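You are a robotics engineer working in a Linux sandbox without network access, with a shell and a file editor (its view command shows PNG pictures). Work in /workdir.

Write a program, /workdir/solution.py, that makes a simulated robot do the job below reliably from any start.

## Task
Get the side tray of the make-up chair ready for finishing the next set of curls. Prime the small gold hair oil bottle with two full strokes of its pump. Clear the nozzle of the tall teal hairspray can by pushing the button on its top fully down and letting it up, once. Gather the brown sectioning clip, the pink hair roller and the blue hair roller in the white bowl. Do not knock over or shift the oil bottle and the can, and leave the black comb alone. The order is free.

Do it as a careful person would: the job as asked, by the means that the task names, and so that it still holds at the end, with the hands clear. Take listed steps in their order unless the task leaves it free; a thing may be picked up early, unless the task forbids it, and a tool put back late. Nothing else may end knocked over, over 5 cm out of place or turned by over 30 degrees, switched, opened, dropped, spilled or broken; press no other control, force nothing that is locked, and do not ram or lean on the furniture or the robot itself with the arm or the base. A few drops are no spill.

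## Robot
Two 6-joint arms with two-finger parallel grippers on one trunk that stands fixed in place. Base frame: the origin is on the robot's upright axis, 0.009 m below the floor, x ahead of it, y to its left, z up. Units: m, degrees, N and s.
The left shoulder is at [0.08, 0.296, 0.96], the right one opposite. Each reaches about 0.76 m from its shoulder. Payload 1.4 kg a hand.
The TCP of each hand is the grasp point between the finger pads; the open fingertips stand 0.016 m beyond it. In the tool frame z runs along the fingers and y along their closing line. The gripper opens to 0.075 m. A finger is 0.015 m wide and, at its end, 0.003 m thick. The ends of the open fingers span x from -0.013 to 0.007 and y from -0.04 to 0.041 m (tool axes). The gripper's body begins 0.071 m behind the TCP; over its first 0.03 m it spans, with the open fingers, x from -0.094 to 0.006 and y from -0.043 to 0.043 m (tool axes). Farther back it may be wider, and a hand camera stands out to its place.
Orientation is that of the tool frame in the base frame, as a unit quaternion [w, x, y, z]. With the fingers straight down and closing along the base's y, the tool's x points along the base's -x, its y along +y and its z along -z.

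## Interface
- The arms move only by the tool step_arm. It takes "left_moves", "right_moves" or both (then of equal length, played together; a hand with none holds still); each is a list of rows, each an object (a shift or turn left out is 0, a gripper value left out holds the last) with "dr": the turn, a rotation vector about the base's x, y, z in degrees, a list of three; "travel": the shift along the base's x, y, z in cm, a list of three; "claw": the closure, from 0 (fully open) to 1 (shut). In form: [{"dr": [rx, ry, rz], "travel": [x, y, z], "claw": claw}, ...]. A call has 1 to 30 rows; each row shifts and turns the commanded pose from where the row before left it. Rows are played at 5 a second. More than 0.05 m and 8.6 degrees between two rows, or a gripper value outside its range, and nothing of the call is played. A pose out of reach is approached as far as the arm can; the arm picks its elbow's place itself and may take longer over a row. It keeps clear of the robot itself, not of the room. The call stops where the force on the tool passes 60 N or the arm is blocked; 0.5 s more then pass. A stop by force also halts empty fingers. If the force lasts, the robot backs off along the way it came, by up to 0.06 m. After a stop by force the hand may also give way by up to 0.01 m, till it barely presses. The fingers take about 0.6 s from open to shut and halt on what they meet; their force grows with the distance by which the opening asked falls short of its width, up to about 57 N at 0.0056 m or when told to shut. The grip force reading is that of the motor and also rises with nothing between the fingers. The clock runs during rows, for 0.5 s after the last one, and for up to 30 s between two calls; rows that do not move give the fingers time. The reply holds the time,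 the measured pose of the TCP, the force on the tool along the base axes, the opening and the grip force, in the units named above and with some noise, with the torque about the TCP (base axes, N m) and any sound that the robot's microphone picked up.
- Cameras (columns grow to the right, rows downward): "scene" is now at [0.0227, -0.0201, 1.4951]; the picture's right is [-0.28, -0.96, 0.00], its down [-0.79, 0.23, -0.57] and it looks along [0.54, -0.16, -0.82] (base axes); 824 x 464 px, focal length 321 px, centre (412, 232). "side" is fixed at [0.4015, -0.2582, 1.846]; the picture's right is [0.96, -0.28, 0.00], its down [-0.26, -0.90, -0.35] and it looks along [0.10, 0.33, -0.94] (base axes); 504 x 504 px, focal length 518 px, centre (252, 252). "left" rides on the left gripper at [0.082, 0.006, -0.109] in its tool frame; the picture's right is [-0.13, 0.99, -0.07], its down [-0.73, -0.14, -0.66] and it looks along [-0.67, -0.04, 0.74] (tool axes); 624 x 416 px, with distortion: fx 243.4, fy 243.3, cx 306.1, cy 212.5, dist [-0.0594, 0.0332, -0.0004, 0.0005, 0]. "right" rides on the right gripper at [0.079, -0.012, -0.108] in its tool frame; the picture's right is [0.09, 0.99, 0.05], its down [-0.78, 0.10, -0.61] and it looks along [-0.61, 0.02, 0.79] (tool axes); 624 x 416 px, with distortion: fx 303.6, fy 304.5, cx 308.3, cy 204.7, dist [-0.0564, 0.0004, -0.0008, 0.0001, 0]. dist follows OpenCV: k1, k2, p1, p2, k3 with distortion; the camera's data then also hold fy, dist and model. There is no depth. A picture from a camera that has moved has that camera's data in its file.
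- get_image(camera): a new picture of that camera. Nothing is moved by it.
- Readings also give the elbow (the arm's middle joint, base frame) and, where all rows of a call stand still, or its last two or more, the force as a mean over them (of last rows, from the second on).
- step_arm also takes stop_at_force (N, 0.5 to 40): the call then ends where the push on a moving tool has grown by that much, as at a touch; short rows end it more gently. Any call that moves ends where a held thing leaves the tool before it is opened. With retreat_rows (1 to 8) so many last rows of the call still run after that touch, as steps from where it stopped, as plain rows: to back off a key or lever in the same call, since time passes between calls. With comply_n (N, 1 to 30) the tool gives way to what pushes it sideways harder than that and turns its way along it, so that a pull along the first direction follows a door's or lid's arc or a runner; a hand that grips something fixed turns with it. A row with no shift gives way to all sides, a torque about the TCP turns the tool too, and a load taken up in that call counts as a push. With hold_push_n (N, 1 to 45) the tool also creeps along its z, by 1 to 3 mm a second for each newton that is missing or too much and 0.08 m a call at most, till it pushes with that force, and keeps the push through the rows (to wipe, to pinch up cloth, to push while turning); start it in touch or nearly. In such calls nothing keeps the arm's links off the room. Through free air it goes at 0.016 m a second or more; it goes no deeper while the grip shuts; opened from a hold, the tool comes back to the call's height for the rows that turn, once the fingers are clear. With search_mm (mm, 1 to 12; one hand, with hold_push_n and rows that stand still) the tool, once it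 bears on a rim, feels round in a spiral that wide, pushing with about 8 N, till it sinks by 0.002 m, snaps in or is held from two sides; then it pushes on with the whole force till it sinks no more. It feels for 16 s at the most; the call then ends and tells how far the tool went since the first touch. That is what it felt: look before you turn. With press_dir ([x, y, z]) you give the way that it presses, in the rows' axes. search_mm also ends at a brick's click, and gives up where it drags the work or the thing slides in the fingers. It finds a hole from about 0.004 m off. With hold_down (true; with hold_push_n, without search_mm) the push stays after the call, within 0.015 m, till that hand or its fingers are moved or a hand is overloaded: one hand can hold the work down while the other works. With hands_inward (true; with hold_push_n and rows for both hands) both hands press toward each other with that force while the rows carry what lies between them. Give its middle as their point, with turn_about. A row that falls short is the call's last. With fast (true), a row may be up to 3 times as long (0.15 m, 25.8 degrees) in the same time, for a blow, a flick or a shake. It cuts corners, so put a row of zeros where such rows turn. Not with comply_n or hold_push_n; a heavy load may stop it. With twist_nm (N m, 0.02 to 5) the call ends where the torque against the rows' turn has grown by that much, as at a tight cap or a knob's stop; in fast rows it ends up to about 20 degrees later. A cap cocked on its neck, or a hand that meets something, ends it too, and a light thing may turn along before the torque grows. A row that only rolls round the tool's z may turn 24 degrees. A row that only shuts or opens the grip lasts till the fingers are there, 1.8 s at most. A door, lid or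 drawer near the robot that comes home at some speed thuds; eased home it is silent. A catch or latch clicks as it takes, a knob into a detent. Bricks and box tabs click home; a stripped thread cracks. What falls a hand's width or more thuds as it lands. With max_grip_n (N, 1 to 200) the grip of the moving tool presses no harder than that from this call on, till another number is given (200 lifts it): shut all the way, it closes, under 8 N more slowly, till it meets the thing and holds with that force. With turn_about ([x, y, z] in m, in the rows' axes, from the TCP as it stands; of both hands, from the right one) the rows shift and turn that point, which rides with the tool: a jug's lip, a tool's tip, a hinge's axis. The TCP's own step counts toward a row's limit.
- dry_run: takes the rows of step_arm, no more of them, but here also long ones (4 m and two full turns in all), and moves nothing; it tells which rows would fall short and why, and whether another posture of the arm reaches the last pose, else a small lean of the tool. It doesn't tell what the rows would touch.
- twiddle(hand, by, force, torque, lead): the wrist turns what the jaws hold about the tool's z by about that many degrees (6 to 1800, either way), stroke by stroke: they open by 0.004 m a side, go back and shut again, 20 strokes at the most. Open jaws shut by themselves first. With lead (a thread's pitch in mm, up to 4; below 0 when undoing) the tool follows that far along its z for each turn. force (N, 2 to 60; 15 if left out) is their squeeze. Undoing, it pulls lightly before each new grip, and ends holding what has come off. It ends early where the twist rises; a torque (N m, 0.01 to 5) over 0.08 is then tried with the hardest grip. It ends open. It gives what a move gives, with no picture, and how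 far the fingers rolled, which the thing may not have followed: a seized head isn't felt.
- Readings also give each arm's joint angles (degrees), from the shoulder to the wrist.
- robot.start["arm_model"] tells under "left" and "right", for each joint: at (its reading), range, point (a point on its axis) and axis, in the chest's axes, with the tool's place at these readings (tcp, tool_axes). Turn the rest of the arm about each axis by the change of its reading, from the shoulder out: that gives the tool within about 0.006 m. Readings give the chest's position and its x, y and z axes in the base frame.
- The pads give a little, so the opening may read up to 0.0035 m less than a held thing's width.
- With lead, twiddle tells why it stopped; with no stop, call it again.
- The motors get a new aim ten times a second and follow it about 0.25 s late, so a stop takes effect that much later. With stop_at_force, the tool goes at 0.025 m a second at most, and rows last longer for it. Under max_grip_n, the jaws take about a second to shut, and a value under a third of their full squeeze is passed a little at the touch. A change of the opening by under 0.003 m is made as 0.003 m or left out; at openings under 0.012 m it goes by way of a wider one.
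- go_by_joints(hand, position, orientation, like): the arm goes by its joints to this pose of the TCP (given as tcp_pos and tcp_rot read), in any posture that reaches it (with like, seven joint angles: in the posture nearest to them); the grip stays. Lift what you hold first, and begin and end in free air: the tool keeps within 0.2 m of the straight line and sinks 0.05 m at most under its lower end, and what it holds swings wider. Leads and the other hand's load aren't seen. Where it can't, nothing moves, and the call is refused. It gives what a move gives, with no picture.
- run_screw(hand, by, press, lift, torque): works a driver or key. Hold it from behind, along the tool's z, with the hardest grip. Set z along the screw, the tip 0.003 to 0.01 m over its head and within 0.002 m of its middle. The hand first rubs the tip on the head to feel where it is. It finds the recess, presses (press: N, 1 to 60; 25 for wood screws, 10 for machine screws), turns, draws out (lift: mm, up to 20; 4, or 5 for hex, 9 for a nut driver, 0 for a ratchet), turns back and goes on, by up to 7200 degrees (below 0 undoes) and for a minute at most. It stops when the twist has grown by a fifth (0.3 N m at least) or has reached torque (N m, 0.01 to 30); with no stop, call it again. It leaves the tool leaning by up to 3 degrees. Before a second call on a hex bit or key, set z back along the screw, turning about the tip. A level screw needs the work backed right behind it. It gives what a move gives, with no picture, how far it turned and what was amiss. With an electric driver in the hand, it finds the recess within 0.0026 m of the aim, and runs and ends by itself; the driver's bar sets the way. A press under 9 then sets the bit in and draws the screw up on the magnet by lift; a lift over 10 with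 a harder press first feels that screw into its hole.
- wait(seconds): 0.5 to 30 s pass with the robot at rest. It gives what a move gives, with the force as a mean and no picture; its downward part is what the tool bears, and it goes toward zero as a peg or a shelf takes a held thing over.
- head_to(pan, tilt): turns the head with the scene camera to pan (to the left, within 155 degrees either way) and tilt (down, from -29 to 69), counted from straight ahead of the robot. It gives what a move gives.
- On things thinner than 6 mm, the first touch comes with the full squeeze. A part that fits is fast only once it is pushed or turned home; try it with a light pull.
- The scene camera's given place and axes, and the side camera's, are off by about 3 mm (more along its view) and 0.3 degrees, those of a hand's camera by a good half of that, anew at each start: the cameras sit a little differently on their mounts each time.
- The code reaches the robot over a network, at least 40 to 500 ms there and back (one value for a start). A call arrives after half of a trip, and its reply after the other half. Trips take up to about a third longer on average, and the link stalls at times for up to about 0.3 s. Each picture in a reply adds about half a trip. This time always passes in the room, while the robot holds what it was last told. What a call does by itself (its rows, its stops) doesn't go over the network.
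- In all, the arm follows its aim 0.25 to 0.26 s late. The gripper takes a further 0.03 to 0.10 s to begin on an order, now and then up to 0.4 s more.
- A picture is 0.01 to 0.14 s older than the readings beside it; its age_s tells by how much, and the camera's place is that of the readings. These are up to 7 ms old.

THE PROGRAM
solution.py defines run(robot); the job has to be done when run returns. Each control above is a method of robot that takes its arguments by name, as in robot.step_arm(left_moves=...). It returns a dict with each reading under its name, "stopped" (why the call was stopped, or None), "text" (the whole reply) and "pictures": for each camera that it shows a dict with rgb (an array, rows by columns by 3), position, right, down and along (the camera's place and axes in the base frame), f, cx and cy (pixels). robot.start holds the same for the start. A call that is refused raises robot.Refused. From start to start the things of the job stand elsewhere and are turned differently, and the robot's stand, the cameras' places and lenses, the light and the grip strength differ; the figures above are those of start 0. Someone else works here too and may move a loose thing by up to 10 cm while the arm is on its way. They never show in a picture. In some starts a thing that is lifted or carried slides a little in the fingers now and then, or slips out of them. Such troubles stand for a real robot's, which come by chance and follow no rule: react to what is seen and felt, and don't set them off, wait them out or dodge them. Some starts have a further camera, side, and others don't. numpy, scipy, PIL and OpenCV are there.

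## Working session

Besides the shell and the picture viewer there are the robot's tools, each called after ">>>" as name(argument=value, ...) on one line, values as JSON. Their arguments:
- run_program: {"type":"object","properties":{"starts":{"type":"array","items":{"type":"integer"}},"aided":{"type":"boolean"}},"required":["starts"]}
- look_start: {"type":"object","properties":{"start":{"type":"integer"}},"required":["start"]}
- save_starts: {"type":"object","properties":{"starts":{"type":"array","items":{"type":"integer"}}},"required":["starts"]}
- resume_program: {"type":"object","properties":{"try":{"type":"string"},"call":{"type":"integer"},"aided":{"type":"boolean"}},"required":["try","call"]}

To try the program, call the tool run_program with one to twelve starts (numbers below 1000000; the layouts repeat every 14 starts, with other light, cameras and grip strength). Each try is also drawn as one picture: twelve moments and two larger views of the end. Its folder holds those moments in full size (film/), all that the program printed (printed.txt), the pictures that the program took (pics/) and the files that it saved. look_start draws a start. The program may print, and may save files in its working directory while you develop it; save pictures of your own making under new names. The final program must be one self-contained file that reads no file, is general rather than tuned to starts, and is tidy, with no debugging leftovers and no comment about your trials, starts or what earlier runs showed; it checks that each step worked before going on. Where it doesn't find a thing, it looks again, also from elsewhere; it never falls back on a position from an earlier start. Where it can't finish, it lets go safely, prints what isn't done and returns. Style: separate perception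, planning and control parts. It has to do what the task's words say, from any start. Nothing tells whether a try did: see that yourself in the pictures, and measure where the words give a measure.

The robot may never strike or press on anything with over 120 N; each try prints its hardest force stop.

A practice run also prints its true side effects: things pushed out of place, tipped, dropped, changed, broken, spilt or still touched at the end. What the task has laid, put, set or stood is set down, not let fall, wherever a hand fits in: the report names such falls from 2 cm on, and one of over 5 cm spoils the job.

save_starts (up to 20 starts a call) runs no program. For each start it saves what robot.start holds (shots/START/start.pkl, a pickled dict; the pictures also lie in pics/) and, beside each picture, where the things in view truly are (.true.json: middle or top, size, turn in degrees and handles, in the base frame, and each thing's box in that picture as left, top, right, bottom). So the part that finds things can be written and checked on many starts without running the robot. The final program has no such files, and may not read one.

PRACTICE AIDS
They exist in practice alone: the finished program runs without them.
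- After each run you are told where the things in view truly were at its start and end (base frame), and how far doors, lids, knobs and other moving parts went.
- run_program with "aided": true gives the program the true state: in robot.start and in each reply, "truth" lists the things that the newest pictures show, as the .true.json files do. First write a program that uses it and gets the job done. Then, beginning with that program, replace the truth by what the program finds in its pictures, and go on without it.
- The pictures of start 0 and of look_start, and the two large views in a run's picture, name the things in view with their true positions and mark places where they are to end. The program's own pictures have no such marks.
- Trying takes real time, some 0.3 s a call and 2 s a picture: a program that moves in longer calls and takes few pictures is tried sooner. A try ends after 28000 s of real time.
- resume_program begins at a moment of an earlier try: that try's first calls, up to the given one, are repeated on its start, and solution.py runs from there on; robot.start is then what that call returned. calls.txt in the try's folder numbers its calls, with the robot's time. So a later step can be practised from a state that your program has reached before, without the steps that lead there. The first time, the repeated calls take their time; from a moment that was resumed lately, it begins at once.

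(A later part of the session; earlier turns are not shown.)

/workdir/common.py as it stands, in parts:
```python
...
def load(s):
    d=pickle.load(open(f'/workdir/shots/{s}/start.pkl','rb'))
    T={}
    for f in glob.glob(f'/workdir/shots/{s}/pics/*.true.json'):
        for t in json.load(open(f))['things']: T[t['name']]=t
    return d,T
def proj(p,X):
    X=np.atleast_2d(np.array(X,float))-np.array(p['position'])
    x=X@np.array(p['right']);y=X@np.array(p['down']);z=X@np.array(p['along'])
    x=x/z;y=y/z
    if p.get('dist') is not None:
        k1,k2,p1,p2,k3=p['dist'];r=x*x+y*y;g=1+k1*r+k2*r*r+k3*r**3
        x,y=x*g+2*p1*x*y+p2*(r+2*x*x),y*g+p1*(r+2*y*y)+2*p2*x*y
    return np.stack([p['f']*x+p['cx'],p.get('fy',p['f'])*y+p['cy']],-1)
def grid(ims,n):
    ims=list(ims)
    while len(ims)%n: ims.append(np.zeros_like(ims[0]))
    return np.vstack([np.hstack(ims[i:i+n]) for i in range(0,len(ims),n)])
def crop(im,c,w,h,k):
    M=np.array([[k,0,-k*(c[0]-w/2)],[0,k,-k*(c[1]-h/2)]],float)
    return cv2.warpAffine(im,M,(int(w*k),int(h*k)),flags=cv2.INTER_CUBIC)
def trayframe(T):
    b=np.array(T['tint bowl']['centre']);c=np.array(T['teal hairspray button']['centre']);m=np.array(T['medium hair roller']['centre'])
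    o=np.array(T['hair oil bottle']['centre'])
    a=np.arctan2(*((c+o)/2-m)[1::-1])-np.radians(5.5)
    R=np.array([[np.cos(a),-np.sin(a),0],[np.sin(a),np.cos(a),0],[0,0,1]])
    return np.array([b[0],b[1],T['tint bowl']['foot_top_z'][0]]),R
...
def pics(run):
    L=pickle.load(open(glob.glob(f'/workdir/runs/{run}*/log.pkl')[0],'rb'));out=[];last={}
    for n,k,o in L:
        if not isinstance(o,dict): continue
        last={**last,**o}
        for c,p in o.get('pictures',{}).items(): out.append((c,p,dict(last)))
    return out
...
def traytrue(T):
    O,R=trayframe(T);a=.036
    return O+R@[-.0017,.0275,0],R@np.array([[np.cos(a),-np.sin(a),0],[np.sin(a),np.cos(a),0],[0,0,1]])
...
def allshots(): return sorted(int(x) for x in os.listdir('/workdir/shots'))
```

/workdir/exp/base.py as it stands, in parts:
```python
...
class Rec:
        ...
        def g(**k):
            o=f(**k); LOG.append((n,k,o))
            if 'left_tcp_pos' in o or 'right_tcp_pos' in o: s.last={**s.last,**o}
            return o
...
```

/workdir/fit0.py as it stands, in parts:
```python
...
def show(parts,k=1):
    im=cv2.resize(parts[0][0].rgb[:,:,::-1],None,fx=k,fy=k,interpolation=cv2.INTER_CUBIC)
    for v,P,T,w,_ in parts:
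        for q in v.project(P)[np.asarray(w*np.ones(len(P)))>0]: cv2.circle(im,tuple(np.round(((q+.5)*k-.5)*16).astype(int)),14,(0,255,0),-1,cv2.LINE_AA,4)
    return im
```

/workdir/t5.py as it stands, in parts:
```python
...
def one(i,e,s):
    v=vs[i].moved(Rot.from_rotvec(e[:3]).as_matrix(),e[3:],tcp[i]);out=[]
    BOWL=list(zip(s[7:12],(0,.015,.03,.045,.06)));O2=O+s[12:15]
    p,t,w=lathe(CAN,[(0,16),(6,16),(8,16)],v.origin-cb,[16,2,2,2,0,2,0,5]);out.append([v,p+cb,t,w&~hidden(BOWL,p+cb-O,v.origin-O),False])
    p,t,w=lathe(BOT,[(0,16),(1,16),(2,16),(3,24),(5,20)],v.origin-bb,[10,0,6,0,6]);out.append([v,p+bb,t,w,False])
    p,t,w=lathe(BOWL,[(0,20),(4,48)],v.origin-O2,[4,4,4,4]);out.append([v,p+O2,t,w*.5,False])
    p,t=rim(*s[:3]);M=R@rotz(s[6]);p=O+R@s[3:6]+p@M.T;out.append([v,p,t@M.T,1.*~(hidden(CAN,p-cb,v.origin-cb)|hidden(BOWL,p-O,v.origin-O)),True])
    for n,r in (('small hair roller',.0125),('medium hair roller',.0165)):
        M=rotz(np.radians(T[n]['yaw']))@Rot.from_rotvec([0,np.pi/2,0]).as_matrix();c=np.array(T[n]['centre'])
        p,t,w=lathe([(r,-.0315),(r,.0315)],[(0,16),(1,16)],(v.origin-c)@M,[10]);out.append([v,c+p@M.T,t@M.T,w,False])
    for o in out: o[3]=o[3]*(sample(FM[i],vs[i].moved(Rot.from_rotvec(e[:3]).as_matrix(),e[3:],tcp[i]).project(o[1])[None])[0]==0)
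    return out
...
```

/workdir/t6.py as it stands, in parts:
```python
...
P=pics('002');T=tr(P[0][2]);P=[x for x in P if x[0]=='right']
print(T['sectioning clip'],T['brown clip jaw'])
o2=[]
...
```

```bash
cd /workdir; cat > src/00_head.py <<'E'
"""Readies the side tray of the make-up chair.

Gives the oil bottle's pump two full strokes, pushes the hairspray button down once and
gathers both hair rollers and the sectioning clip in the bowl.

The parts of this file, in order: geometry, shapes, perception, planning, control, task.
Lengths are in metres and angles in radians, in the base frame unless said otherwise.
"""

import copy
from collections import namedtuple
from dataclasses import dataclass, replace

import cv2
import numpy as np
from scipy.linalg import block_diag
from scipy.spatial.transform import Rotation

# ======================================================================================
# Geometry
# ======================================================================================

DEG = np.pi / 180
EX, EY, UP = np.eye(3)


def norm(vectors):
    return np.linalg.norm(vectors, axis=-1)


def unit(vectors):
    return vectors / np.maximum(norm(vectors), 1e-12)[..., None]


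def dot(a, b):
    return (a * b).sum(-1)


def xyz(x, y, z):
    return np.stack(np.broadcast_arrays(x, y, z), -1).astype(float)


def heading(angle):
    return xyz(np.cos(angle), np.sin(angle), 0)


def bearing(vectors):
    return np.arctan2(vectors[..., 1], vectors[..., 0])


def ramp(value, zero, one):
    return np.clip((value - zero) / (one - zero), 0, 1)


def turn(axis, angle):
    """Rotation matrices about one unit axis, for any array of angles."""
    cross = np.cross(np.eye(3), axis)
    angle = np.asarray(angle, float)[..., None, None]
    return np.eye(3) + np.sin(angle) * cross + (1 - np.cos(angle)) * (cross @ cross)


def inverse(rotations):
    return np.swapaxes(rotations, -1, -2)


def rotate(rotations, vectors):
    return (rotations @ vectors[..., None])[..., 0]


def rotation_vector(rotations):
    return Rotation.from_matrix(rotations).as_rotvec()


def combinations(*values):
    """One flat array for each argument; together they run through all combinations."""
    return [grid.ravel() for grid in np.meshgrid(*values, indexing="ij")]


def along_lines(corners, spacing):
    """Evenly spaced points on a polyline, and its direction at each."""
    corners = np.asarray(corners, float)
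    points, tangents = [], []
    for a, b in zip(corners[:-1], corners[1:]):
        count = max(1, round(norm(b - a) / spacing))
        points.append(a + np.outer((np.arange(count) + 0.5) / count, b - a))
        tangents.append(np.tile(unit(b - a), (count, 1)))
    return np.vstack(points), np.vstack(tangents)


def segment_distance(points, a, b):
    share = np.clip((points - a) @ (b - a) / max((b - a) @ (b - a), 1e-12), 0, 1)
    return norm(points - a - share[..., None] * (b - a))


def box_distance(points, half_size):
    """Signed distance from a box around the origin, in any number of dimensions."""
    excess = np.abs(points) - half_size
    return norm(np.maximum(excess, 0)) + np.minimum(excess.max(-1), 0)


E
cat > src/10_shapes.py <<'E'
# ======================================================================================
# Shapes: what the things look like, each in its own frame
# ======================================================================================

Outline = namedtuple("Outline", "points tangents visible")


class Wire:
    """Lines that look the same from everywhere."""

    def __init__(self, points, tangents):
        self.points, self.tangents = points, tangents

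    def outline(self, eye):
        return Outline(self.points, self.tangents, np.ones(len(self.points), bool))

    def hides(self, points, eye):
        return np.zeros(points.shape[:-1], bool)


class Prism(Wire):
    """An anticlockwise polygon, drawn out along z."""

    def __init__(self, corners, height, spacing):
        points, tangents = along_lines([(x, y, 0) for x, y in corners + corners[:1]], spacing)
        super().__init__(np.vstack([points + UP * height / 2, points - UP * height / 2]),
                         np.vstack([tangents, tangents]))

    def outline(self, eye):
        facing = dot(np.cross(self.tangents, UP), unit(eye[..., None, :] - self.points)) > 0.1
        return Outline(self.points, self.tangents, facing | (self.points[:, 2] > 0))


class Turned:
    """A solid of revolution.

    Each row of the profile holds a radius, its place along the axis, the number of outline
    points on that circle, and their number on the wall from there to the next row.
    """

    def __init__(self, profile, axes=np.eye(3)):
        self.radii, self.levels, on_circle, on_wall = np.array(profile).T
        self.axes = axes
        walls, circles = [], []
        for i, (radius, level) in enumerate(zip(self.radii, self.levels)):
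            for k in range(int(on_circle[i])):
                circles.append((radius, level, 2 * np.pi * (k + 0.5) / on_circle[i]))
            for k in range(int(on_wall[i])):
                wider, higher = self.radii[i + 1] - radius, self.levels[i + 1] - level
                share = (k + 0.5) / on_wall[i]
                walls += [(radius + share * wider, level + share * higher, wider / higher, side)
                          for side in (-1, 1)]
        self.walls, self.circles = np.array(walls).T, np.array(circles).T

    def outline(self, eye):
        local = (eye @ self.axes)[..., None, :]
        radius, level, slope, side = self.walls
        cosine = (radius + slope * (local[..., 2] - level)) / norm(local[..., :2])
        out = heading(bearing(local) + side * np.arccos(np.clip(cosine, -1, 1)))
        points = [out * radius[:, None] + np.outer(level, UP)]
        tangents = [out * slope[:, None] + UP]
        radius, level, angle = self.circles
        out = heading(bearing(local) + angle)
        points.append(out * radius[:, None] + np.outer(level, UP))
        tangents.append(np.cross(UP, out))
        exists = np.concatenate([np.abs(cosine) < 0.99, np.ones(out.shape[:-1], bool)], -1)
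        points = np.concatenate(points, -2) @ self.axes.T
        tangents = np.concatenate(tangents, -2) @ self.axes.T
        return Outline(points, tangents, exists & ~self.hides(points, eye))

    def hides(self, points, eye):
        sight = unit(eye[..., None, :] - points) @ self.axes
        points = points @ self.axes
        hidden = np.zeros(sight.shape[:-1], bool)
        for distance in np.geomspace(0.002, 0.25, 20):
            probe = points + distance * sight
            radius = np.interp(probe[..., 2], self.levels, self.radii, 0, 0)
            hidden |= np.hypot(probe[..., 0], probe[..., 1]) < radius - 0.0002
        return hidden


@dataclass(frozen=True, eq=False)
class Kind:
    """What is known of a thing before it is seen."""

    name: str
    shape: object
    tint: tuple = None          # its colour, as log(red / green) and log(blue / green)
    tinted: np.ndarray = None   # points that show in that colour; white if there is none
    rods: tuple = ()            # capsules (end, end, radius) that enclose it
    lift: float = 0.0           # height of its frame over what it rests on
    yaws: tuple = (0.0,)        # turns that have to be tried in a search
    width: float = 0.0          # between the fingers
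    bright_line: bool = False   # its outline is a bright line instead of an edge


TRAY_HALF = np.array([0.245, 0.130])
TRAY_CORNER = 0.031
TRAY_WALL = 0.0235
TRAY_HEIGHTS = np.arange(0.68, 0.89, 0.02)
# The chair's side next to the tray, as capsules in the tray's frame, and its backrest.
ARMREST = ((-0.165, 0.151, 0.134), (0.205, 0.151, 0.226), 0.024)
BACK_POST = ((-0.271, 0.151, 0.25), (-0.28, 0.151, 0.45), 0.024)
CHAIR_RODS = (ARMREST, BACK_POST,
              ((-0.25, 0.151, 0.15), (-0.165, 0.151, 0.134), 0.022),
              ((-0.26, 0.151, -0.1), (-0.268, 0.151, 0.25), 0.026),
              ((0.205, 0.151, 0.226), (0.268, 0.151, 0.21), 0.022),
              ((0.272, 0.151, -0.1), (0.272, 0.151, 0.2), 0.022),
              ((-0.25, 0.146, 0.015), (0.25, 0.146, 0.015), 0.012))
BACKREST = ((-0.29, 0.43, 0.35), (0.03, 0.26, 0.12))
# The inside of the bowl, as heights by radius.
BOWL_RADII = np.array([0.0, 0.034, 0.045, 0.053, 0.060, 0.063, 0.065])
BOWL_HEIGHTS = np.array([0.006, 0.006, 0.011, 0.018, 0.031, 0.045, 0.060])


def tray_rim():
    corners = []
    for quarter, signs in enumerate([(1, 1), (-1, 1), (-1, -1), (1, -1)]):
        centre = np.append((TRAY_HALF - TRAY_CORNER) * signs, TRAY_WALL)
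        angles = (quarter + np.linspace(0, 1, 7)) * np.pi / 2
        corners.extend(centre + TRAY_CORNER * heading(angles))
    return Wire(*along_lines(corners + corners[:1], 0.009))


def roller(name, radius, tint):
    half = 0.0315
    shape = Turned([(radius, -half, 14, 10), (radius, half, 14, 0)], turn(EY, np.pi / 2))
    tinted = xyz(*combinations(np.linspace(-0.026, 0.026, 5), [-0.6 * radius, 0.6 * radius], [0]))
    rods = (((radius / 2 - half, 0, 0), (half - radius / 2, 0, 0), radius + 0.001),)
    return Kind(name, shape, tint, tinted, rods, lift=radius + 0.001,
                yaws=tuple(np.arange(0, 180, 15) * DEG), width=2 * radius + 0.002)


def sectioning_clip():
    half = [(-0.0535, -0.0028), (0.019, -0.0065), (0.0525, -0.0135), (0.0535, -0.0105),
            (0.024, -0.004)]
    shape = Prism(half + [(x, -y) for x, y in reversed(half)], 0.012, 0.008)
    plate = along_lines([(-0.05, 0.001, 0.006), (0.019, 0.005, 0.006), (0.052, 0.012, 0.006)],
                        0.008)[0]
    rods = (((-0.048, 0, 0), (0.02, 0, 0), 0.0065), ((0.02, 0, 0), (0.049, 0.008, 0), 0.0065),
            ((0.02, 0, 0), (0.049, -0.008, 0), 0.0065))
    return Kind("brown sectioning clip", shape, (0.12, -0.05),
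                np.vstack([plate, plate * (1, -1, 1)]), rods, lift=0.0065,
                yaws=tuple(np.arange(0, 360, 6) * DEG), width=0.011)


TRAY = Kind("tray", tray_rim(), rods=CHAIR_RODS, bright_line=True)
BLUE_ROLLER = roller("blue hair roller", 0.0165, (-0.25, 0.09))
PINK_ROLLER = roller("pink hair roller", 0.0125, (0.25, 0.09))
CLIP = sectioning_clip()
BOWL = Kind("white bowl",
            Turned([(0.036, 0, 0, 2), (0.056, 0.015, 0, 4), (0.063, 0.03, 0, 4),
                    (0.066, 0.045, 0, 2), (0.068, 0.0595, 44, 0)]),
            tinted=0.05 * heading(np.arange(16) * np.pi / 8) + 0.05 * UP)
CAN = Kind("teal hairspray can",
           Turned([(0.0274, 0, 16, 16), (0.0274, 0.2, 0, 2), (0.0262, 0.207, 0, 2),
                   (0.0214, 0.215, 0, 2), (0.0155, 0.2214, 0, 0), (0.017, 0.2215, 16, 2),
                   (0.017, 0.227, 16, 0), (0.0095, 0.2271, 0, 5), (0.0087, 0.2458, 12, 0)]),
           (-0.15, 0.0), xyz(0, 0, np.linspace(0.09, 0.2, 12)),
           (((0, 0, 0), (0, 0, 0.2), 0.028), ((0, 0, 0.2), (0, 0, 0.237), 0.011)))
BOTTLE = Kind("gold hair oil bottle",
              Turned([(0.023, 0, 16, 10), (0.0206, 0.0905, 12, 0), (0.0136, 0.094, 14, 6),
                      (0.0136, 0.1165, 20, 0), (0.0079, 0.1166, 0, 6), (0.0077, 0.140, 14, 0)]),
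              (0.09, -0.16), xyz(0, 0, np.linspace(0.01, 0.12, 12)),
              (((0, 0, 0), (0, 0, 0.085), 0.024), ((0, 0, 0.09), (0, 0, 0.127), 0.015)))


@dataclass(frozen=True, eq=False)
class Thing:
    """A kind of thing at a place. Position and yaw may be arrays of many places."""

    kind: Kind
    position: np.ndarray
    yaw: float = 0.0
    scale: float = 1.0

    def to_base(self, points):
        return self.position[..., None, :] + self.scale * points @ inverse(turn(UP, self.yaw))

    def to_own(self, points):
        return rotate(turn(UP, -self.yaw), points - self.position) / self.scale

    def changed(self, change):
        """The thing after a change of x, y, z, yaw and scale."""
        return Thing(self.kind, self.position + change[:3], self.yaw + change[3],
                     self.scale + change[4])

    def rods(self):
        return [(*self.to_base(np.array([a, b])), radius * self.scale)
                for a, b, radius in self.kind.rods]


E
cat > src/20_vision.py <<'E'
# ======================================================================================
# Perception: outlines of the known shapes are matched to the edges in a picture
# ======================================================================================

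EDGE_STEP = 0.07        # change of log brightness per pixel that counts as half an edge
DIRECTIONS = 12
SEEN_SCORE = 0.5        # from this match score on, a thing counts as seen


def sample(image, pixels):
    flat = pixels.reshape(-1, pixels.shape[-2], 2).astype(np.float32)
    values = cv2.remap(image, flat, None, cv2.INTER_LINEAR, borderMode=cv2.BORDER_REPLICATE)
    return values.reshape(pixels.shape[:-1] + image.shape[2:])


def saturate(step):
    return step ** 2 / (step ** 2 + EDGE_STEP ** 2)


class View:
    """A picture with its camera. Pixels that show the robot are marked as covered."""

    def __init__(self, picture):
        self.rgb = np.asarray(picture["rgb"], np.float32)
        self.eye = np.array(picture["position"], float)
        axes = np.array([picture["right"], picture["down"], picture["along"]], float).T
        self.axes = Rotation.from_matrix(axes).as_matrix()
        self.focal = np.array([picture["f"], picture.get("fy", picture["f"])])
        self.centre = np.array([picture["cx"], picture["cy"]]) - 0.5
        self.distortion = np.array(picture.get("dist", np.zeros(5)), float)
        self.tone = cv2.GaussianBlur(np.log(self.rgb + 30), (0, 0), 0.7)
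        colour = np.log(cv2.GaussianBlur(self.rgb, (0, 0), 0.8) + 10)
        self.chroma = np.ascontiguousarray(colour[..., ::2] - colour[..., 1:2])
        self.brightness = colour.mean(-1)
        self.grey, self.dark = np.zeros(2), float(np.median(self.brightness))
        self.covered = np.ones(self.rgb.shape[:2], np.uint8)
        self.covered[3:-3, 3:-3] = 0
        self.edge_maps = {}

    def project(self, points):
        local = (points - self.eye) @ self.axes
        depth = np.maximum(local[..., 2], 1e-4)
        x, y = np.clip(local[..., 0] / depth, -3, 3), np.clip(local[..., 1] / depth, -3, 3)
        k1, k2, p1, p2, k3 = self.distortion
        square = np.minimum(x * x + y * y, 3)
        gain = 1 + square * (k1 + square * (k2 + square * k3))
        bent = [x * gain + 2 * p1 * x * y + p2 * (square + 2 * x * x),
                y * gain + 2 * p2 * x * y + p1 * (square + 2 * y * y)]
        return np.stack(bent, -1) * self.focal + self.centre

    def project_lines(self, points, ahead):
        """The pixels of points on lines, and the lines' normals in the picture."""
        pixels = self.project(points)
        return pixels, unit(self.project(ahead) - pixels)[..., ::-1] * (1, -1)

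    def placed(self, eye, axes):
        """The same picture with its camera thought elsewhere."""
        view = copy.copy(self)
        view.eye, view.axes = eye, axes
        return view

    def index(self, pixels):
        rows, columns = self.covered.shape
        whole = np.rint(pixels).astype(int)
        return np.clip(whole[..., 1], 0, rows - 1), np.clip(whole[..., 0], 0, columns - 1)

    def shows(self, pixels):
        return self.covered[self.index(pixels)] == 0

    def cover_hull(self, points):
        cv2.fillConvexPoly(self.covered, cv2.convexHull(self.project(points).astype(np.int32)), 1)

    def cover_balls(self, centres, radii):
        around = unit(xyz(*combinations(*[(-1, 0, 1)] * 3)))
        for centre, radius in zip(centres, radii):
            if (centre - self.eye) @ self.axes[:, 2] > 1.5 * radius:
                self.cover_hull(centre + radius * around)

    def balance(self, tray):
        """Takes the tray's floor as the measure of grey and of dark."""
        x, y = combinations(np.linspace(-0.9, 0.9, 40), np.linspace(-0.85, 0.85, 20))
        pixels = self.project(tray.to_base(xyz(x * TRAY_HALF[0], y * TRAY_HALF[1], 0)))
        pixels = pixels[self.shows(pixels) & (sample(self.rgb, pixels).max(-1) < 225)]
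        if len(pixels) > 60:
            self.grey = np.median(sample(self.chroma, pixels), 0)
            self.dark = np.percentile(sample(self.brightness, pixels), 30)

    def tinted(self, pixels, tint):
        """How far these pixels have the tint, from 0 to 1. No tint stands for white."""
        chroma = sample(self.chroma, pixels) - self.grey
        if tint is None:
            light = ramp(sample(self.brightness, pixels) - self.dark, 0.1, 0.5)
            return light * ramp(norm(chroma), 0.35, 0.2)
        tint = np.array(tint)
        strength = ramp(chroma @ tint / (tint @ tint), 0.15, 0.8)
        return strength * ramp(unit(chroma) @ unit(tint), 0.65, 0.88)

    def edge_map(self, slack):
        """For each direction, how clear an edge there is within slack pixels."""
        if slack not in self.edge_maps:
            tone = cv2.GaussianBlur(self.tone, (0, 0), 0.3 + 0.2 * slack)
            across, down = (cv2.Sobel(tone, -1, *order, scale=1 / 8) for order in ((1, 0), (0, 1)))
            xx, xy, yy = dot(across, across), dot(across, down), dot(down, down)
            disc = cv2.getStructuringElement(cv2.MORPH_ELLIPSE, (2 * slack + 1,) * 2)
            clarity = saturate(np.sqrt(xx + yy) * (1 + 0.1 * slack))
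            maps = []
            for cos, sin, _ in heading(np.arange(DIRECTIONS) * np.pi / DIRECTIONS).tolist():
                share = (cos * cos * xx + 2 * cos * sin * xy + sin * sin * yy) / (xx + yy + 1e-9)
                spread = cv2.dilate(clarity * ramp(share, 0.75, 0.95), disc)
                maps.append(cv2.GaussianBlur(spread, (0, 0), 0.3 + 0.4 * slack))
            self.edge_maps[slack] = np.stack(maps, -1)
        return self.edge_maps[slack]

    def edge_at(self, pixels, normals, slack):
        direction = np.rint(bearing(normals) * DIRECTIONS / np.pi).astype(int) % DIRECTIONS
        return self.edge_map(slack)[(*self.index(pixels), direction)]

    def edges_across(self, pixels, normals, reach, bright_line):
        """The edges along each normal: their distances from the pixel and their clarity."""
        steps = np.arange(-reach - 2.5, reach + 2.6, 0.5)
        line = pixels[:, None] + steps[:, None] * normals[:, None]
        beside = normals[:, None, ::-1] * (1, -1)
        tone = sum(sample(self.tone, line + k * beside) for k in (-1, 0, 1)) / 3
        ridge = np.maximum(2 * tone[:, 4:-4] - tone[:, :-8] - tone[:, 8:], 0).mean(-1) / 4
        step = np.where(bright_line[:, None], ridge, norm(tone[:, 5:-3] - tone[:, 3:-5]))
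        before, here, after = step[:, :-2], step[:, 1:-1], step[:, 2:]
        peak = (here > before) & (here >= after)
        fraction = peak * (before - after) / np.minimum(before - 2 * here + after, -1e-9)
        return steps[5:-5] + fraction / 4, peak * saturate(here)


def traced(view, thing, others=()):
    """A thing's outline: its own points, their pixels and normals, and which of them show."""
    points, tangents, visible = thing.kind.shape.outline(thing.to_own(view.eye))
    in_base = thing.to_base(points)
    pixels, normals = view.project_lines(in_base, thing.to_base(points + 1e-4 * tangents))
    shown = visible & view.shows(pixels) & ~screened(view, in_base, thing, others)
    return points, pixels, normals, np.broadcast_to(visible, shown.shape), shown


def screened(view, points, thing, others):
    """Which points of a thing lie behind other things."""
    hidden = np.zeros(points.shape[:-1], bool)
    for other in others:
        if other.kind is not thing.kind:
            hidden |= other.kind.shape.hides(other.to_own(points), other.to_own(view.eye))
    return hidden


def edge_score(view, thing, others=(), slack=1):
    """How much of the outline lies on edges, and the share of it that is in view."""
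    _, pixels, normals, visible, shown = traced(view, thing, others)
    found = (view.edge_at(pixels, normals, slack) * shown).sum(-1)
    count, full = shown.sum(-1), visible.sum(-1)
    return found / np.maximum(count, 0.5 * full), count / full


def tint_score(view, thing, others=()):
    points = thing.to_base(thing.kind.tinted)
    pixels = view.project(points)
    shown = view.shows(pixels) & ~screened(view, points, thing, others)
    found = (view.tinted(pixels, thing.kind.tint) * shown).sum(-1)
    return found / np.maximum(shown.sum(-1), 0.4 * shown.shape[-1])


def match_score(view, thing, others=(), slack=1):
    edges = edge_score(view, thing, others, slack)[0]
    return edges ** 0.65 * (0.1 + 0.9 * tint_score(view, thing, others)) ** 0.35


Fit = namedtuple("Fit", "values covariance support")


def fit_outlines(arrange, covariance, widths, first=None, others=()):
    """Finds the values for which the outlines lie best on the picture's edges.

    arrange(values) gives the view and the things for some values, which are expected
    around zero with the given covariance. Edges attract over the given widths in turn.
    """
    root = np.linalg.cholesky(covariance)
    identity = np.eye(len(root))
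    state = np.zeros(len(root)) if first is None else np.linalg.solve(root, first)
    information, support = identity, 0.0
    for width in widths:
        view, things = arrange(root @ state)
        traces = [traced(view, thing, [*things, *others]) for thing in things]
        own = [points[shown] for points, _, _, _, shown in traces]
        normals = np.vstack([normals[shown] for _, _, normals, _, shown in traces])
        if len(normals) < 8:
            break

        def pixels_for(trial):
            moved_view, moved = arrange(root @ trial)
            return moved_view.project(np.vstack([t.to_base(p) for t, p in zip(moved, own)]))

        pixels = pixels_for(state)
        slopes = np.stack([dot(pixels_for(state + 0.01 * e) - pixels, normals) / 0.01
                           for e in identity], 1)
        lines = np.repeat([thing.kind.bright_line for thing in things], [len(p) for p in own])
        distances, clarity = view.edges_across(pixels, normals, int(3 * width + 2), lines)
        step = np.zeros(len(state))
        for _ in range(8):
            pull = clarity * np.exp(-0.5 * ((distances - (slopes @ step)[:, None]) / width) ** 2)
            total = pull.sum(1)
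            goal = dot(pull, distances) / (total + 1e-9)
            trust = total / (total + 0.15) / (2 * width ** 2)
            information = slopes.T @ (slopes * trust[:, None]) + identity
            step = np.linalg.solve(information, slopes.T @ (trust * goal) - state)
        state = state + step
        support = np.minimum(total, 1).sum() - 0.5 * state @ state
    return Fit(root @ state, root @ np.linalg.inv(information) @ root.T, support)


def spread(*deviations):
    return np.diag(np.square(deviations))


def refine(view, thing, others=(), height_doubt=1e-5):
    """The thing moved so that its outline fits the picture closely."""
    fit = fit_outlines(lambda change: (view, [thing.changed(change)]),
                       spread(0.006, 0.006, height_doubt, 0.15, 1e-5), (2, 1.4, 1, 0.8),
                       others=others)
    return thing.changed(fit.values)


def distinct_best(scores, places, apart, count):
    """Indices of the highest scores whose places lie at least so far apart."""
    scores, chosen = scores.astype(float), []
    while len(chosen) < count and np.isfinite(scores).any():
        chosen.append(int(scores.argmax()))
        scores[norm(places - places[chosen[-1]]) < apart] = -np.inf
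    return chosen


def search_tray(view, kind, tray, others):
    """Tries every free place on the tray; gives the best match for a kind and its score."""
    x, y = combinations(*(np.arange(0.012 - half, half - 0.01, 0.005) for half in TRAY_HALF))
    places = tray.to_base(xyz(x, y, kind.lift))
    for other in others:
        if other.kind is BOWL:
            places = places[norm((places - other.position)[:, :2]) > 0.055]
        for a, b, radius in other.rods():
            places = places[segment_distance(places, a, b) > radius]
    slack = int(np.clip(round(0.0025 * view.focal[0] / (view.eye[2] - tray.position[2])), 1, 4))
    index, yaws = combinations(np.arange(len(places)), kind.yaws)
    batches = np.array_split(np.arange(len(index)), len(index) // 20000 + 1)
    tints = np.concatenate([tint_score(view, Thing(kind, places[index[b]], yaws[b]))
                            for b in batches])
    likely = np.argsort(-tints)[:max(1000, len(tints) // 20)]
    places, yaws = places[index[likely]], yaws[likely]
    scores = match_score(view, Thing(kind, places, yaws), slack=slack)
    poses = np.hstack([places, 0.02 * heading(yaws)])
    found = [refine(view, Thing(kind, places[i], yaws[i]), others)
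             for i in distinct_best(scores, poses, 0.009, 6)]
    scores = [match_score(view, thing, others) for thing in found]
    return found[int(np.argmax(scores))], max(scores)


def rim_candidates(view):
    """Places where bright lines, seen as from above, run like the tray's rim."""
    cell, corner, size = 0.005, np.array([-0.1, -0.9]), 115
    light = view.tone.mean(-1)
    lines = saturate(np.maximum(light - cv2.GaussianBlur(light, (0, 0), 2), 0) / 2)
    x, y = np.meshgrid(corner[0] + np.arange(520) * cell / 2, corner[1] + np.arange(720) * cell / 2)
    yaws = np.arange(0, 180, 2) * DEG
    stencils = np.zeros((len(yaws), size, size), np.float32)
    for stencil, yaw in zip(stencils, yaws):
        rim = (TRAY.shape.points @ turn(UP, yaw).T)[:, :2] / cell + size // 2
        cv2.polylines(stencil, [np.rint(rim).astype(np.int32)], True, 1)
        stencil /= stencil.sum()
    found = []
    for height in TRAY_HEIGHTS:
        pixels = view.project(xyz(x, y, height + TRAY_WALL))
        plan = cv2.GaussianBlur(sample(lines, pixels) * view.shows(pixels), (0, 0), 1.5)[::2, ::2]
        plan = plan - cv2.GaussianBlur(plan, (0, 0), 3)
        for stencil, yaw in zip(stencils, yaws):
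            _, score, _, at = cv2.minMaxLoc(cv2.matchTemplate(plan, stencil, cv2.TM_CCORR))
            found.append((score, *(corner + (np.array(at) + size // 2) * cell), height, yaw))
    found = np.array(found)
    return [Thing(TRAY, found[i, 1:4], found[i, 4])
            for i in distinct_best(found[:, 0], found[:, 1:4], 0.015, 5)]


def chair_score(view, tray):
    """How well the chair's armrest and back post show where this tray implies them."""
    scores = []
    for a, b, radius in tray.rods()[:2]:
        points, tangents = along_lines([a, b], 0.01)
        for side in (-radius, radius):
            edge = points + side * unit(np.cross(tangents, view.eye - points))
            scores.append(view.edge_at(*view.project_lines(edge, edge + 1e-4 * tangents), 3).mean())
    return np.mean(scores)


def find_tray(view):
    """The tray, with its y axis toward the chair, or None."""
    doubt = spread(0.02, 0.02, 0.02, 0.05, 1e-5)
    fits = [(fit_outlines(lambda change: (view, [guess.changed(change)]), doubt,
                          (2.5, 1.8, 1.2, 0.8, 0.6)), guess) for guess in rim_candidates(view)]
    fit, guess = max(fits, key=lambda pair: pair[0].support)
    if fit.support < 0.35 * len(TRAY.shape.points):
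        return None
    tray = guess.changed(fit.values)
    return max((tray, replace(tray, yaw=tray.yaw - np.pi)),
               key=lambda way: chair_score(view, way) + 0.2 * (way.to_own(view.eye)[1] < 0))


E
cat > build.sh <<'E'
#!/bin/bash
cd /workdir; cat src/*.py > sol.py
E
chmod +x build.sh; ./build.sh
cat > t10.py <<'E'
from common import *
from sol import *
import time,sys
np.set_printoptions(suppress=True,linewidth=220)
NAMES={CAN:'teal hairspray button',BOTTLE:'hair oil bottle',BOWL:'tint bowl',BLUE_ROLLER:'medium hair roller',PINK_ROLLER:'small hair roller',CLIP:'sectioning clip'}
def one(s):
    d,T=load(s);O,R=traytrue(T);t0=time.time();v=View(d['pictures']['scene']);tray=find_tray(v)
    if tray is None: return f'{s} NO TRAY'
    off=tray.position-O
    out=f'{s} {(off*1000).round()} {((tray.yaw-np.arctan2(R[1,0],R[0,0]))/DEG+180)%360-180:.1f} ch {chair_score(v,tray):.2f}/{chair_score(v,replace(tray,yaw=tray.yaw+np.pi)):.2f}'
    v.balance(tray);known=[]
    for k,n in NAMES.items():
        th,sc=search_tray(v,k,tray,known);known.append(th)
        out+=f' |{sc:.2f} {norm((th.position-off-T[n]["centre"])[:2])*1000:.0f}'
        if k is CLIP: out+=f' {(th.yaw/DEG-T[n]["yaw"]+180)%360-180:.0f}'
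    return out+f' {time.time()-t0:.0f}s'
if __name__=='__main__':
    from multiprocessing import Pool
    for o in Pool(2).imap(one,allshots()): print(o)
E
export OMP_NUM_THREADS=1; time python3 t10.py
```

```text
0 [ 3. -5.  4.] -0.2 ch 0.61/0.37 |0.88 3 |0.77 3 |0.92 3 |0.94 3 |0.88 3 |0.82 3 -0 3s
1 [ 1. -1.  8.] 0.2 ch 0.79/0.32 |0.90 3 |0.75 1 |0.69 4 |0.77 4 |0.84 3 |0.68 368 -157 3s
2 [ 6.  5. -4.] 0.1 ch 0.75/0.30 |0.85 4 |0.77 2 |0.92 2 |0.91 2 |0.88 1 |0.85 3 1 3s
3 [2. 3. 1.] 0.2 ch 0.92/0.56 |0.78 3 |0.81 1 |0.98 2 |0.87 3 |0.91 2 |0.44 339 98 3s
4 [-0. -3. -0.] 0.1 ch 0.84/0.29 |0.88 1 |0.78 2 |0.75 4 |0.80 4 |0.82 2 |0.67 379 -153 3s
5 [6. 0. 6.] 0.5 ch 0.62/0.37 |0.89 6 |0.68 5 |0.96 3 |0.93 4 |0.89 4 |0.77 11 -1 3s
6 [-4.  4.  9.] -0.2 ch 0.79/0.22 |0.90 3 |0.75 3 |0.70 8 |0.76 3 |0.79 3 |0.66 11 0 3s
7 [ 2. -4.  0.] -0.0 ch 0.48/0.38 |0.88 4 |0.72 3 |0.97 3 |0.87 3 |0.90 2 |0.88 9 1 3s
8 [-3. -1.  9.] -0.1 ch 0.83/0.30 |0.90 5 |0.72 5 |0.83 3 |0.87 3 |0.84 2 |0.69 338 180 3s
9 [-1. -3.  9.] -0.3 ch 0.90/0.42 |0.79 4 |0.83 4 |0.99 2 |0.94 3 |0.90 2 |0.66 11 -1 3s
10 [ 4. -1.  2.] 0.1 ch 0.81/0.40 |0.87 3 |0.84 2 |0.82 3 |0.90 3 |0.89 4 |0.72 375 24 3s
11 [-1.  2. -3.] -0.1 ch 0.84/0.35 |0.89 4 |0.75 4 |0.92 3 |0.92 3 |0.88 3 |0.86 11 -0 3s
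12 [-0. -1.  6.] 0.1 ch 0.74/0.34 |0.85 2 |0.85 3 |0.99 2 |0.92 3 |0.90 3 |0.85 11 1 3s
13 [ 1. -0. -2.] 0.5 ch 0.81/0.38 |0.89 3 |0.68 2 |0.92 3 |0.84 3 |0.93 4 |0.88 12 0 3s
14 [ 3. -1. -3.] -0.0 ch 0.66/0.37 |0.86 3 |0.79 3 |0.94 3 |0.92 3 |0.86 3 |0.77 3 -0 3s
15 [-0.  3.  8.] 0.1 ch 0.83/0.53 |0.89 6 |0.76 4 |0.77 6 |0.76 5 |0.83 4 |0.72 382 19 3s
16 [2. 2. 4.] 0.3 ch 0.64/0.24 |0.89 3 |0.77 3 |0.94 3 |0.94 3 |0.87 2 |0.83 4 1 3s
17 [2. 2. 6.] -0.4 ch 0.88/0.47 |0.76 5 |0.84 4 |0.99 2 |0.93 2 |0.91 2 |0.78 3 -1 3s
18 [5. 3. 9.] -0.2 ch 0.82/0.40 |0.90 5 |0.77 5 |0.72 6 |0.84 3 |0.81 3 |0.75 388 -156 3s
19 [ 1.  1. -4.] 0.1 ch 0.56/0.38 |0.88 3 |0.72 3 |0.95 2 |0.91 3 |0.94 3 |0.69 9 -1 3s
20 [ 0. -2.  8.] -0.1 ch 0.80/0.36 |0.91 3 |0.75 2 |0.65 4 |0.82 3 |0.79 3 |0.55 382 85 3s
21 [4. 1. 8.] 0.2 ch 0.58/0.43 |0.84 3 |0.61 3 |0.96 4 |0.91 3 |0.87 2 |0.86 12 0 3s
22 [-6. -4.  0.] -0.1 ch 0.81/0.31 |0.90 1 |0.79 1 |0.77 2 |0.86 3 |0.87 2 |0.61 97 108 3s
23 [ 5. -1.  5.] -0.2 ch 0.92/0.39 |0.83 4 |0.83 4 |0.98 2 |0.93 3 |0.92 3 |0.68 11 -1 3s
24 [ 8. -1.  1.] -0.1 ch 0.87/0.38 |0.89 6 |0.69 4 |0.72 8 |0.77 4 |0.77 4 |0.35 89 -54 3s
25 [ 1. -1. -2.] 0.1 ch 0.75/0.33 |0.87 4 |0.75 3 |0.89 2 |0.90 3 |0.88 1 |0.85 12 -1 3s
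26 [ 5.  5. -5.] 0.0 ch 0.78/0.39 |0.86 2 |0.84 2 |0.99 2 |0.94 4 |0.91 3 |0.90 12 0 3s
27 [1. 3. 6.] 0.1 ch 0.85/0.43 |0.86 5 |0.68 4 |0.95 3 |0.93 3 |0.93 3 |0.89 10 0 3s
28 [-0.  0.  6.] -0.1 ch 0.69/0.33 |0.89 6 |0.79 4 |0.91 3 |0.91 3 |0.89 3 |0.77 4 -1 3s
29 [-2. -3. 10.] -0.1 ch 0.84/0.50 |0.89 6 |0.78 4 |0.75 5 |0.77 4 |0.79 13 |0.74 367 -161 3s
30 [-4. -2.  7.] -0.0 ch 0.65/0.32 |0.87 1 |0.80 3 |0.94 3 |0.91 2 |0.93 1 |0.82 3 0 3s
31 [ 3. -3.  3.] -0.2 ch 0.91/0.52 |0.75 3 |0.77 2 |0.99 2 |0.89 3 |0.88 2 |0.51 93 177 3s
32 [5. 5. 5.] -0.3 ch 0.81/0.40 |0.92 6 |0.73 4 |0.79 6 |0.90 3 |0.85 3 |0.70 370 12 3s
33 [8. 2. 3.] 0.3 ch 0.60/0.36 |0.86 5 |0.66 5 |0.98 3 |0.92 3 |0.91 4 |0.72 11 -2 3s
34 [-1. -1. 10.] -0.2 ch 0.78/0.22 |0.90 4 |0.77 3 |0.71 5 |0.88 3 |0.87 3 |0.55 132 12 3s
35 [-2.  1.  5.] 0.1 ch 0.57/0.52 |0.85 3 |0.76 4 |0.95 3 |0.93 4 |0.94 2 |0.85 10 1 3s
36 [4. 1. 7.] 0.3 ch 0.87/0.32 |0.88 4 |0.77 3 |0.83 4 |0.88 5 |0.84 4 |0.64 93 127 3s
37 [-2. -8.  4.] -0.3 ch 0.86/0.39 |0.80 2 |0.83 3 |0.99 2 |0.94 3 |0.92 3 |0.79 10 -0 3s
38 [ 0. -2.  7.] -0.1 ch 0.83/0.28 |0.91 4 |0.74 2 |0.81 4 |0.89 3 |0.83 2 |0.60 361 28 3s
39 [4. 2. 2.] 0.2 ch 0.71/0.38 |0.87 6 |0.77 4 |0.94 3 |0.93 4 |0.92 4 |0.86 11 1 3s
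100 [ 3. -7. -5.] -0.2 ch 0.64/0.35 |0.85 1 |0.78 2 |0.94 2 |0.92 2 |0.89 1 |0.78 4 0 3s
101 [1. 2. 4.] 0.0 ch 0.85/0.47 |0.78 3 |0.85 2 |0.99 2 |0.94 4 |0.90 4 |0.75 3 -0 3s
102 [4. 1. 3.] 0.1 ch 0.84/0.27 |0.91 3 |0.78 3 |0.75 4 |0.82 4 |0.79 3 |0.68 375 10 3s
103 [ 4. -2. -1.] 0.1 ch 0.57/0.41 |0.89 4 |0.74 4 |0.93 3 |0.89 3 |0.92 3 |0.70 9 2 3s
104 [5. 6. 6.] 0.1 ch 0.84/0.43 |0.90 5 |0.79 4 |0.79 4 |0.88 5 |0.87 5 |0.60 138 14 3s
105 [ 2. -2.  3.] 0.2 ch 0.54/0.42 |0.86 5 |0.60 4 |0.92 4 |0.91 3 |0.90 3 |0.84 11 -0 3s
106 [4. 0. 4.] 0.2 ch 0.88/0.27 |0.86 2 |0.73 2 |0.69 3 |0.83 4 |0.81 3 |0.61 104 121 3s
5007 [8. 2. 2.] -0.2 ch 0.88/0.43 |0.78 3 |0.82 4 |0.99 2 |0.92 3 |0.92 3 |0.28 324 106 3s
5008 [ 2.  3. 11.] 0.1 ch 0.82/0.30 |0.88 3 |0.74 2 |0.72 4 |0.81 4 |0.82 4 |0.56 383 19 3s
5009 [0. 1. 6.] -0.1 ch 0.80/0.45 |0.88 3 |0.79 4 |0.88 3 |0.92 2 |0.89 2 |0.84 12 0 3s
5010 [1. 2. 4.] 0.1 ch 0.79/0.31 |0.88 1 |0.79 2 |0.98 2 |0.93 4 |0.94 4 |0.87 11 1 3s
5011 [ 1. -0.  3.] 0.3 ch 0.87/0.44 |0.90 4 |0.68 3 |0.96 3 |0.90 3 |0.89 3 |0.88 12 -0 3s
5012 [ 3. -1.  2.] 0.1 ch 0.64/0.30 |0.90 4 |0.79 3 |0.94 3 |0.91 3 |0.88 4 |0.77 3 -0 3s
5013 [2. 5. 2.] 0.2 ch 0.87/0.53 |0.86 2 |0.76 2 |0.78 3 |0.63 4 |0.85 4 |0.52 363 -162 3s
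900001 [ 4.  2. 10.] 0.3 ch 0.79/0.30 |0.87 4 |0.72 3 |0.91 3 |0.92 3 |0.90 3 |0.86 11 0 3s
900002 [-2.  1.  1.] -0.2 ch 0.74/0.34 |0.87 3 |0.85 3 |0.98 2 |0.93 3 |0.94 2 |0.83 10 1 3s
900003 [ 7. -1.  7.] -0.1 ch 0.91/0.35 |0.84 5 |0.49 59 |0.94 3 |0.91 2 |0.86 2 |0.87 10 -1 3s
900004 [4. 4. 8.] 0.7 ch 0.69/0.43 |0.89 3 |0.74 1 |0.90 2 |0.88 5 |0.85 3 |0.63 4 1 3s
900005 [-4.  3.  2.] -0.2 ch 0.83/0.59 |0.90 5 |0.81 3 |0.60 193 |0.78 5 |0.84 3 |0.62 146 -52 3s
900006 [2. 3. 1.] 0.3 ch 0.72/0.29 |0.88 1 |0.83 1 |0.95 3 |0.92 3 |0.89 2 |0.88 2 1 3s
real	1m31.313s
user	2m54.883s
sys	0m4.435s
```

```bash
cd /workdir; cat >> common.py <<'E'
def cliptrue(T):
    c=T['sectioning clip'];a=np.radians(c['yaw'])
    return (np.array(c['centre'])+T['brown clip jaw']['centre'])/2,a
E
cat > t11.py <<'E'
from t10 import *
E={};ims=[]
for s in allshots():
    d,T=load(s);O,R=traytrue(T)
    for cam in ('scene','side'):
        v=View(d['pictures'][cam]);g=Thing(TRAY,O,np.arctan2(R[1,0],R[0,0]))
        tray=g.changed(fit_outlines(lambda c:(v,[g.changed(c)]),spread(.02,.02,.02,.05,1e-5),(3,2,1.2,.8,.6)).values);off=tray.position-O
        E.setdefault((cam,'tray'),[]).append(off@R)
        for k,n in NAMES.items():
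            p,a=cliptrue(T) if k is CLIP else (np.array(T[n]['centre']),T[n].get('yaw',0)*DEG)
            p[2]=O[2]+k.lift;th=refine(v,Thing(k,p+off,a));E.setdefault((cam,n),[]).append((th.position-p)@R)
        if cam=='scene' and s in (1,3,4,8,10,22,24,31,34,5007,900003,900005):
            ims.append(crop(v.rgb[:,:,::-1],v.project(O),200,200,2).clip(0,255).astype(np.uint8))
for k in sorted(E): print(k,(np.median(E[k],0)*1000).round(1),(np.std(E[k],0)*1000).round(1))
cv2.imwrite('v/a.png',grid(ims,4))
E
python3 t11.py
```

```text
('scene', 'hair oil bottle') [-0.5 -1.   4.2] [2.7 3.3 4.1]
('scene', 'medium hair roller') [-0.2 -1.5  4.2] [2.6 3.1 4.1]
('scene', 'sectioning clip') [-0.5 -2.5  4.2] [3.1 3.3 4.1]
('scene', 'small hair roller') [ 0.1 -1.2  4.2] [2.7 3.1 4.1]
('scene', 'teal hairspray button') [-1.2 -1.7  4.2] [2.8 3.1 4.1]
('scene', 'tint bowl') [-0.7 -0.9  4.2] [2.5 3.4 4.1]
('scene', 'tray') [1.  1.2 4.2] [2.7 3.3 4.1]
('side', 'hair oil bottle') [ 0.1 -1.2  0.1] [2.5 2.2 2.4]
('side', 'medium hair roller') [ 0.2 -0.8  0.1] [2.8 2.5 2.4]
('side', 'sectioning clip') [-1.2 -1.7  0.1] [2.9 3.1 2.4]
('side', 'small hair roller') [0.7 0.2 0.1] [2.8 2.6 2.4]
('side', 'teal hairspray button') [ 0.3 -0.6  0.1] [2.4 2.2 2.4]
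('side', 'tint bowl') [-0.4 -0.9  0.1] [2.6 2.3 2.4]
('side', 'tray') [0.7 1.1 0.1] [2.8 2.2 2.4]
```

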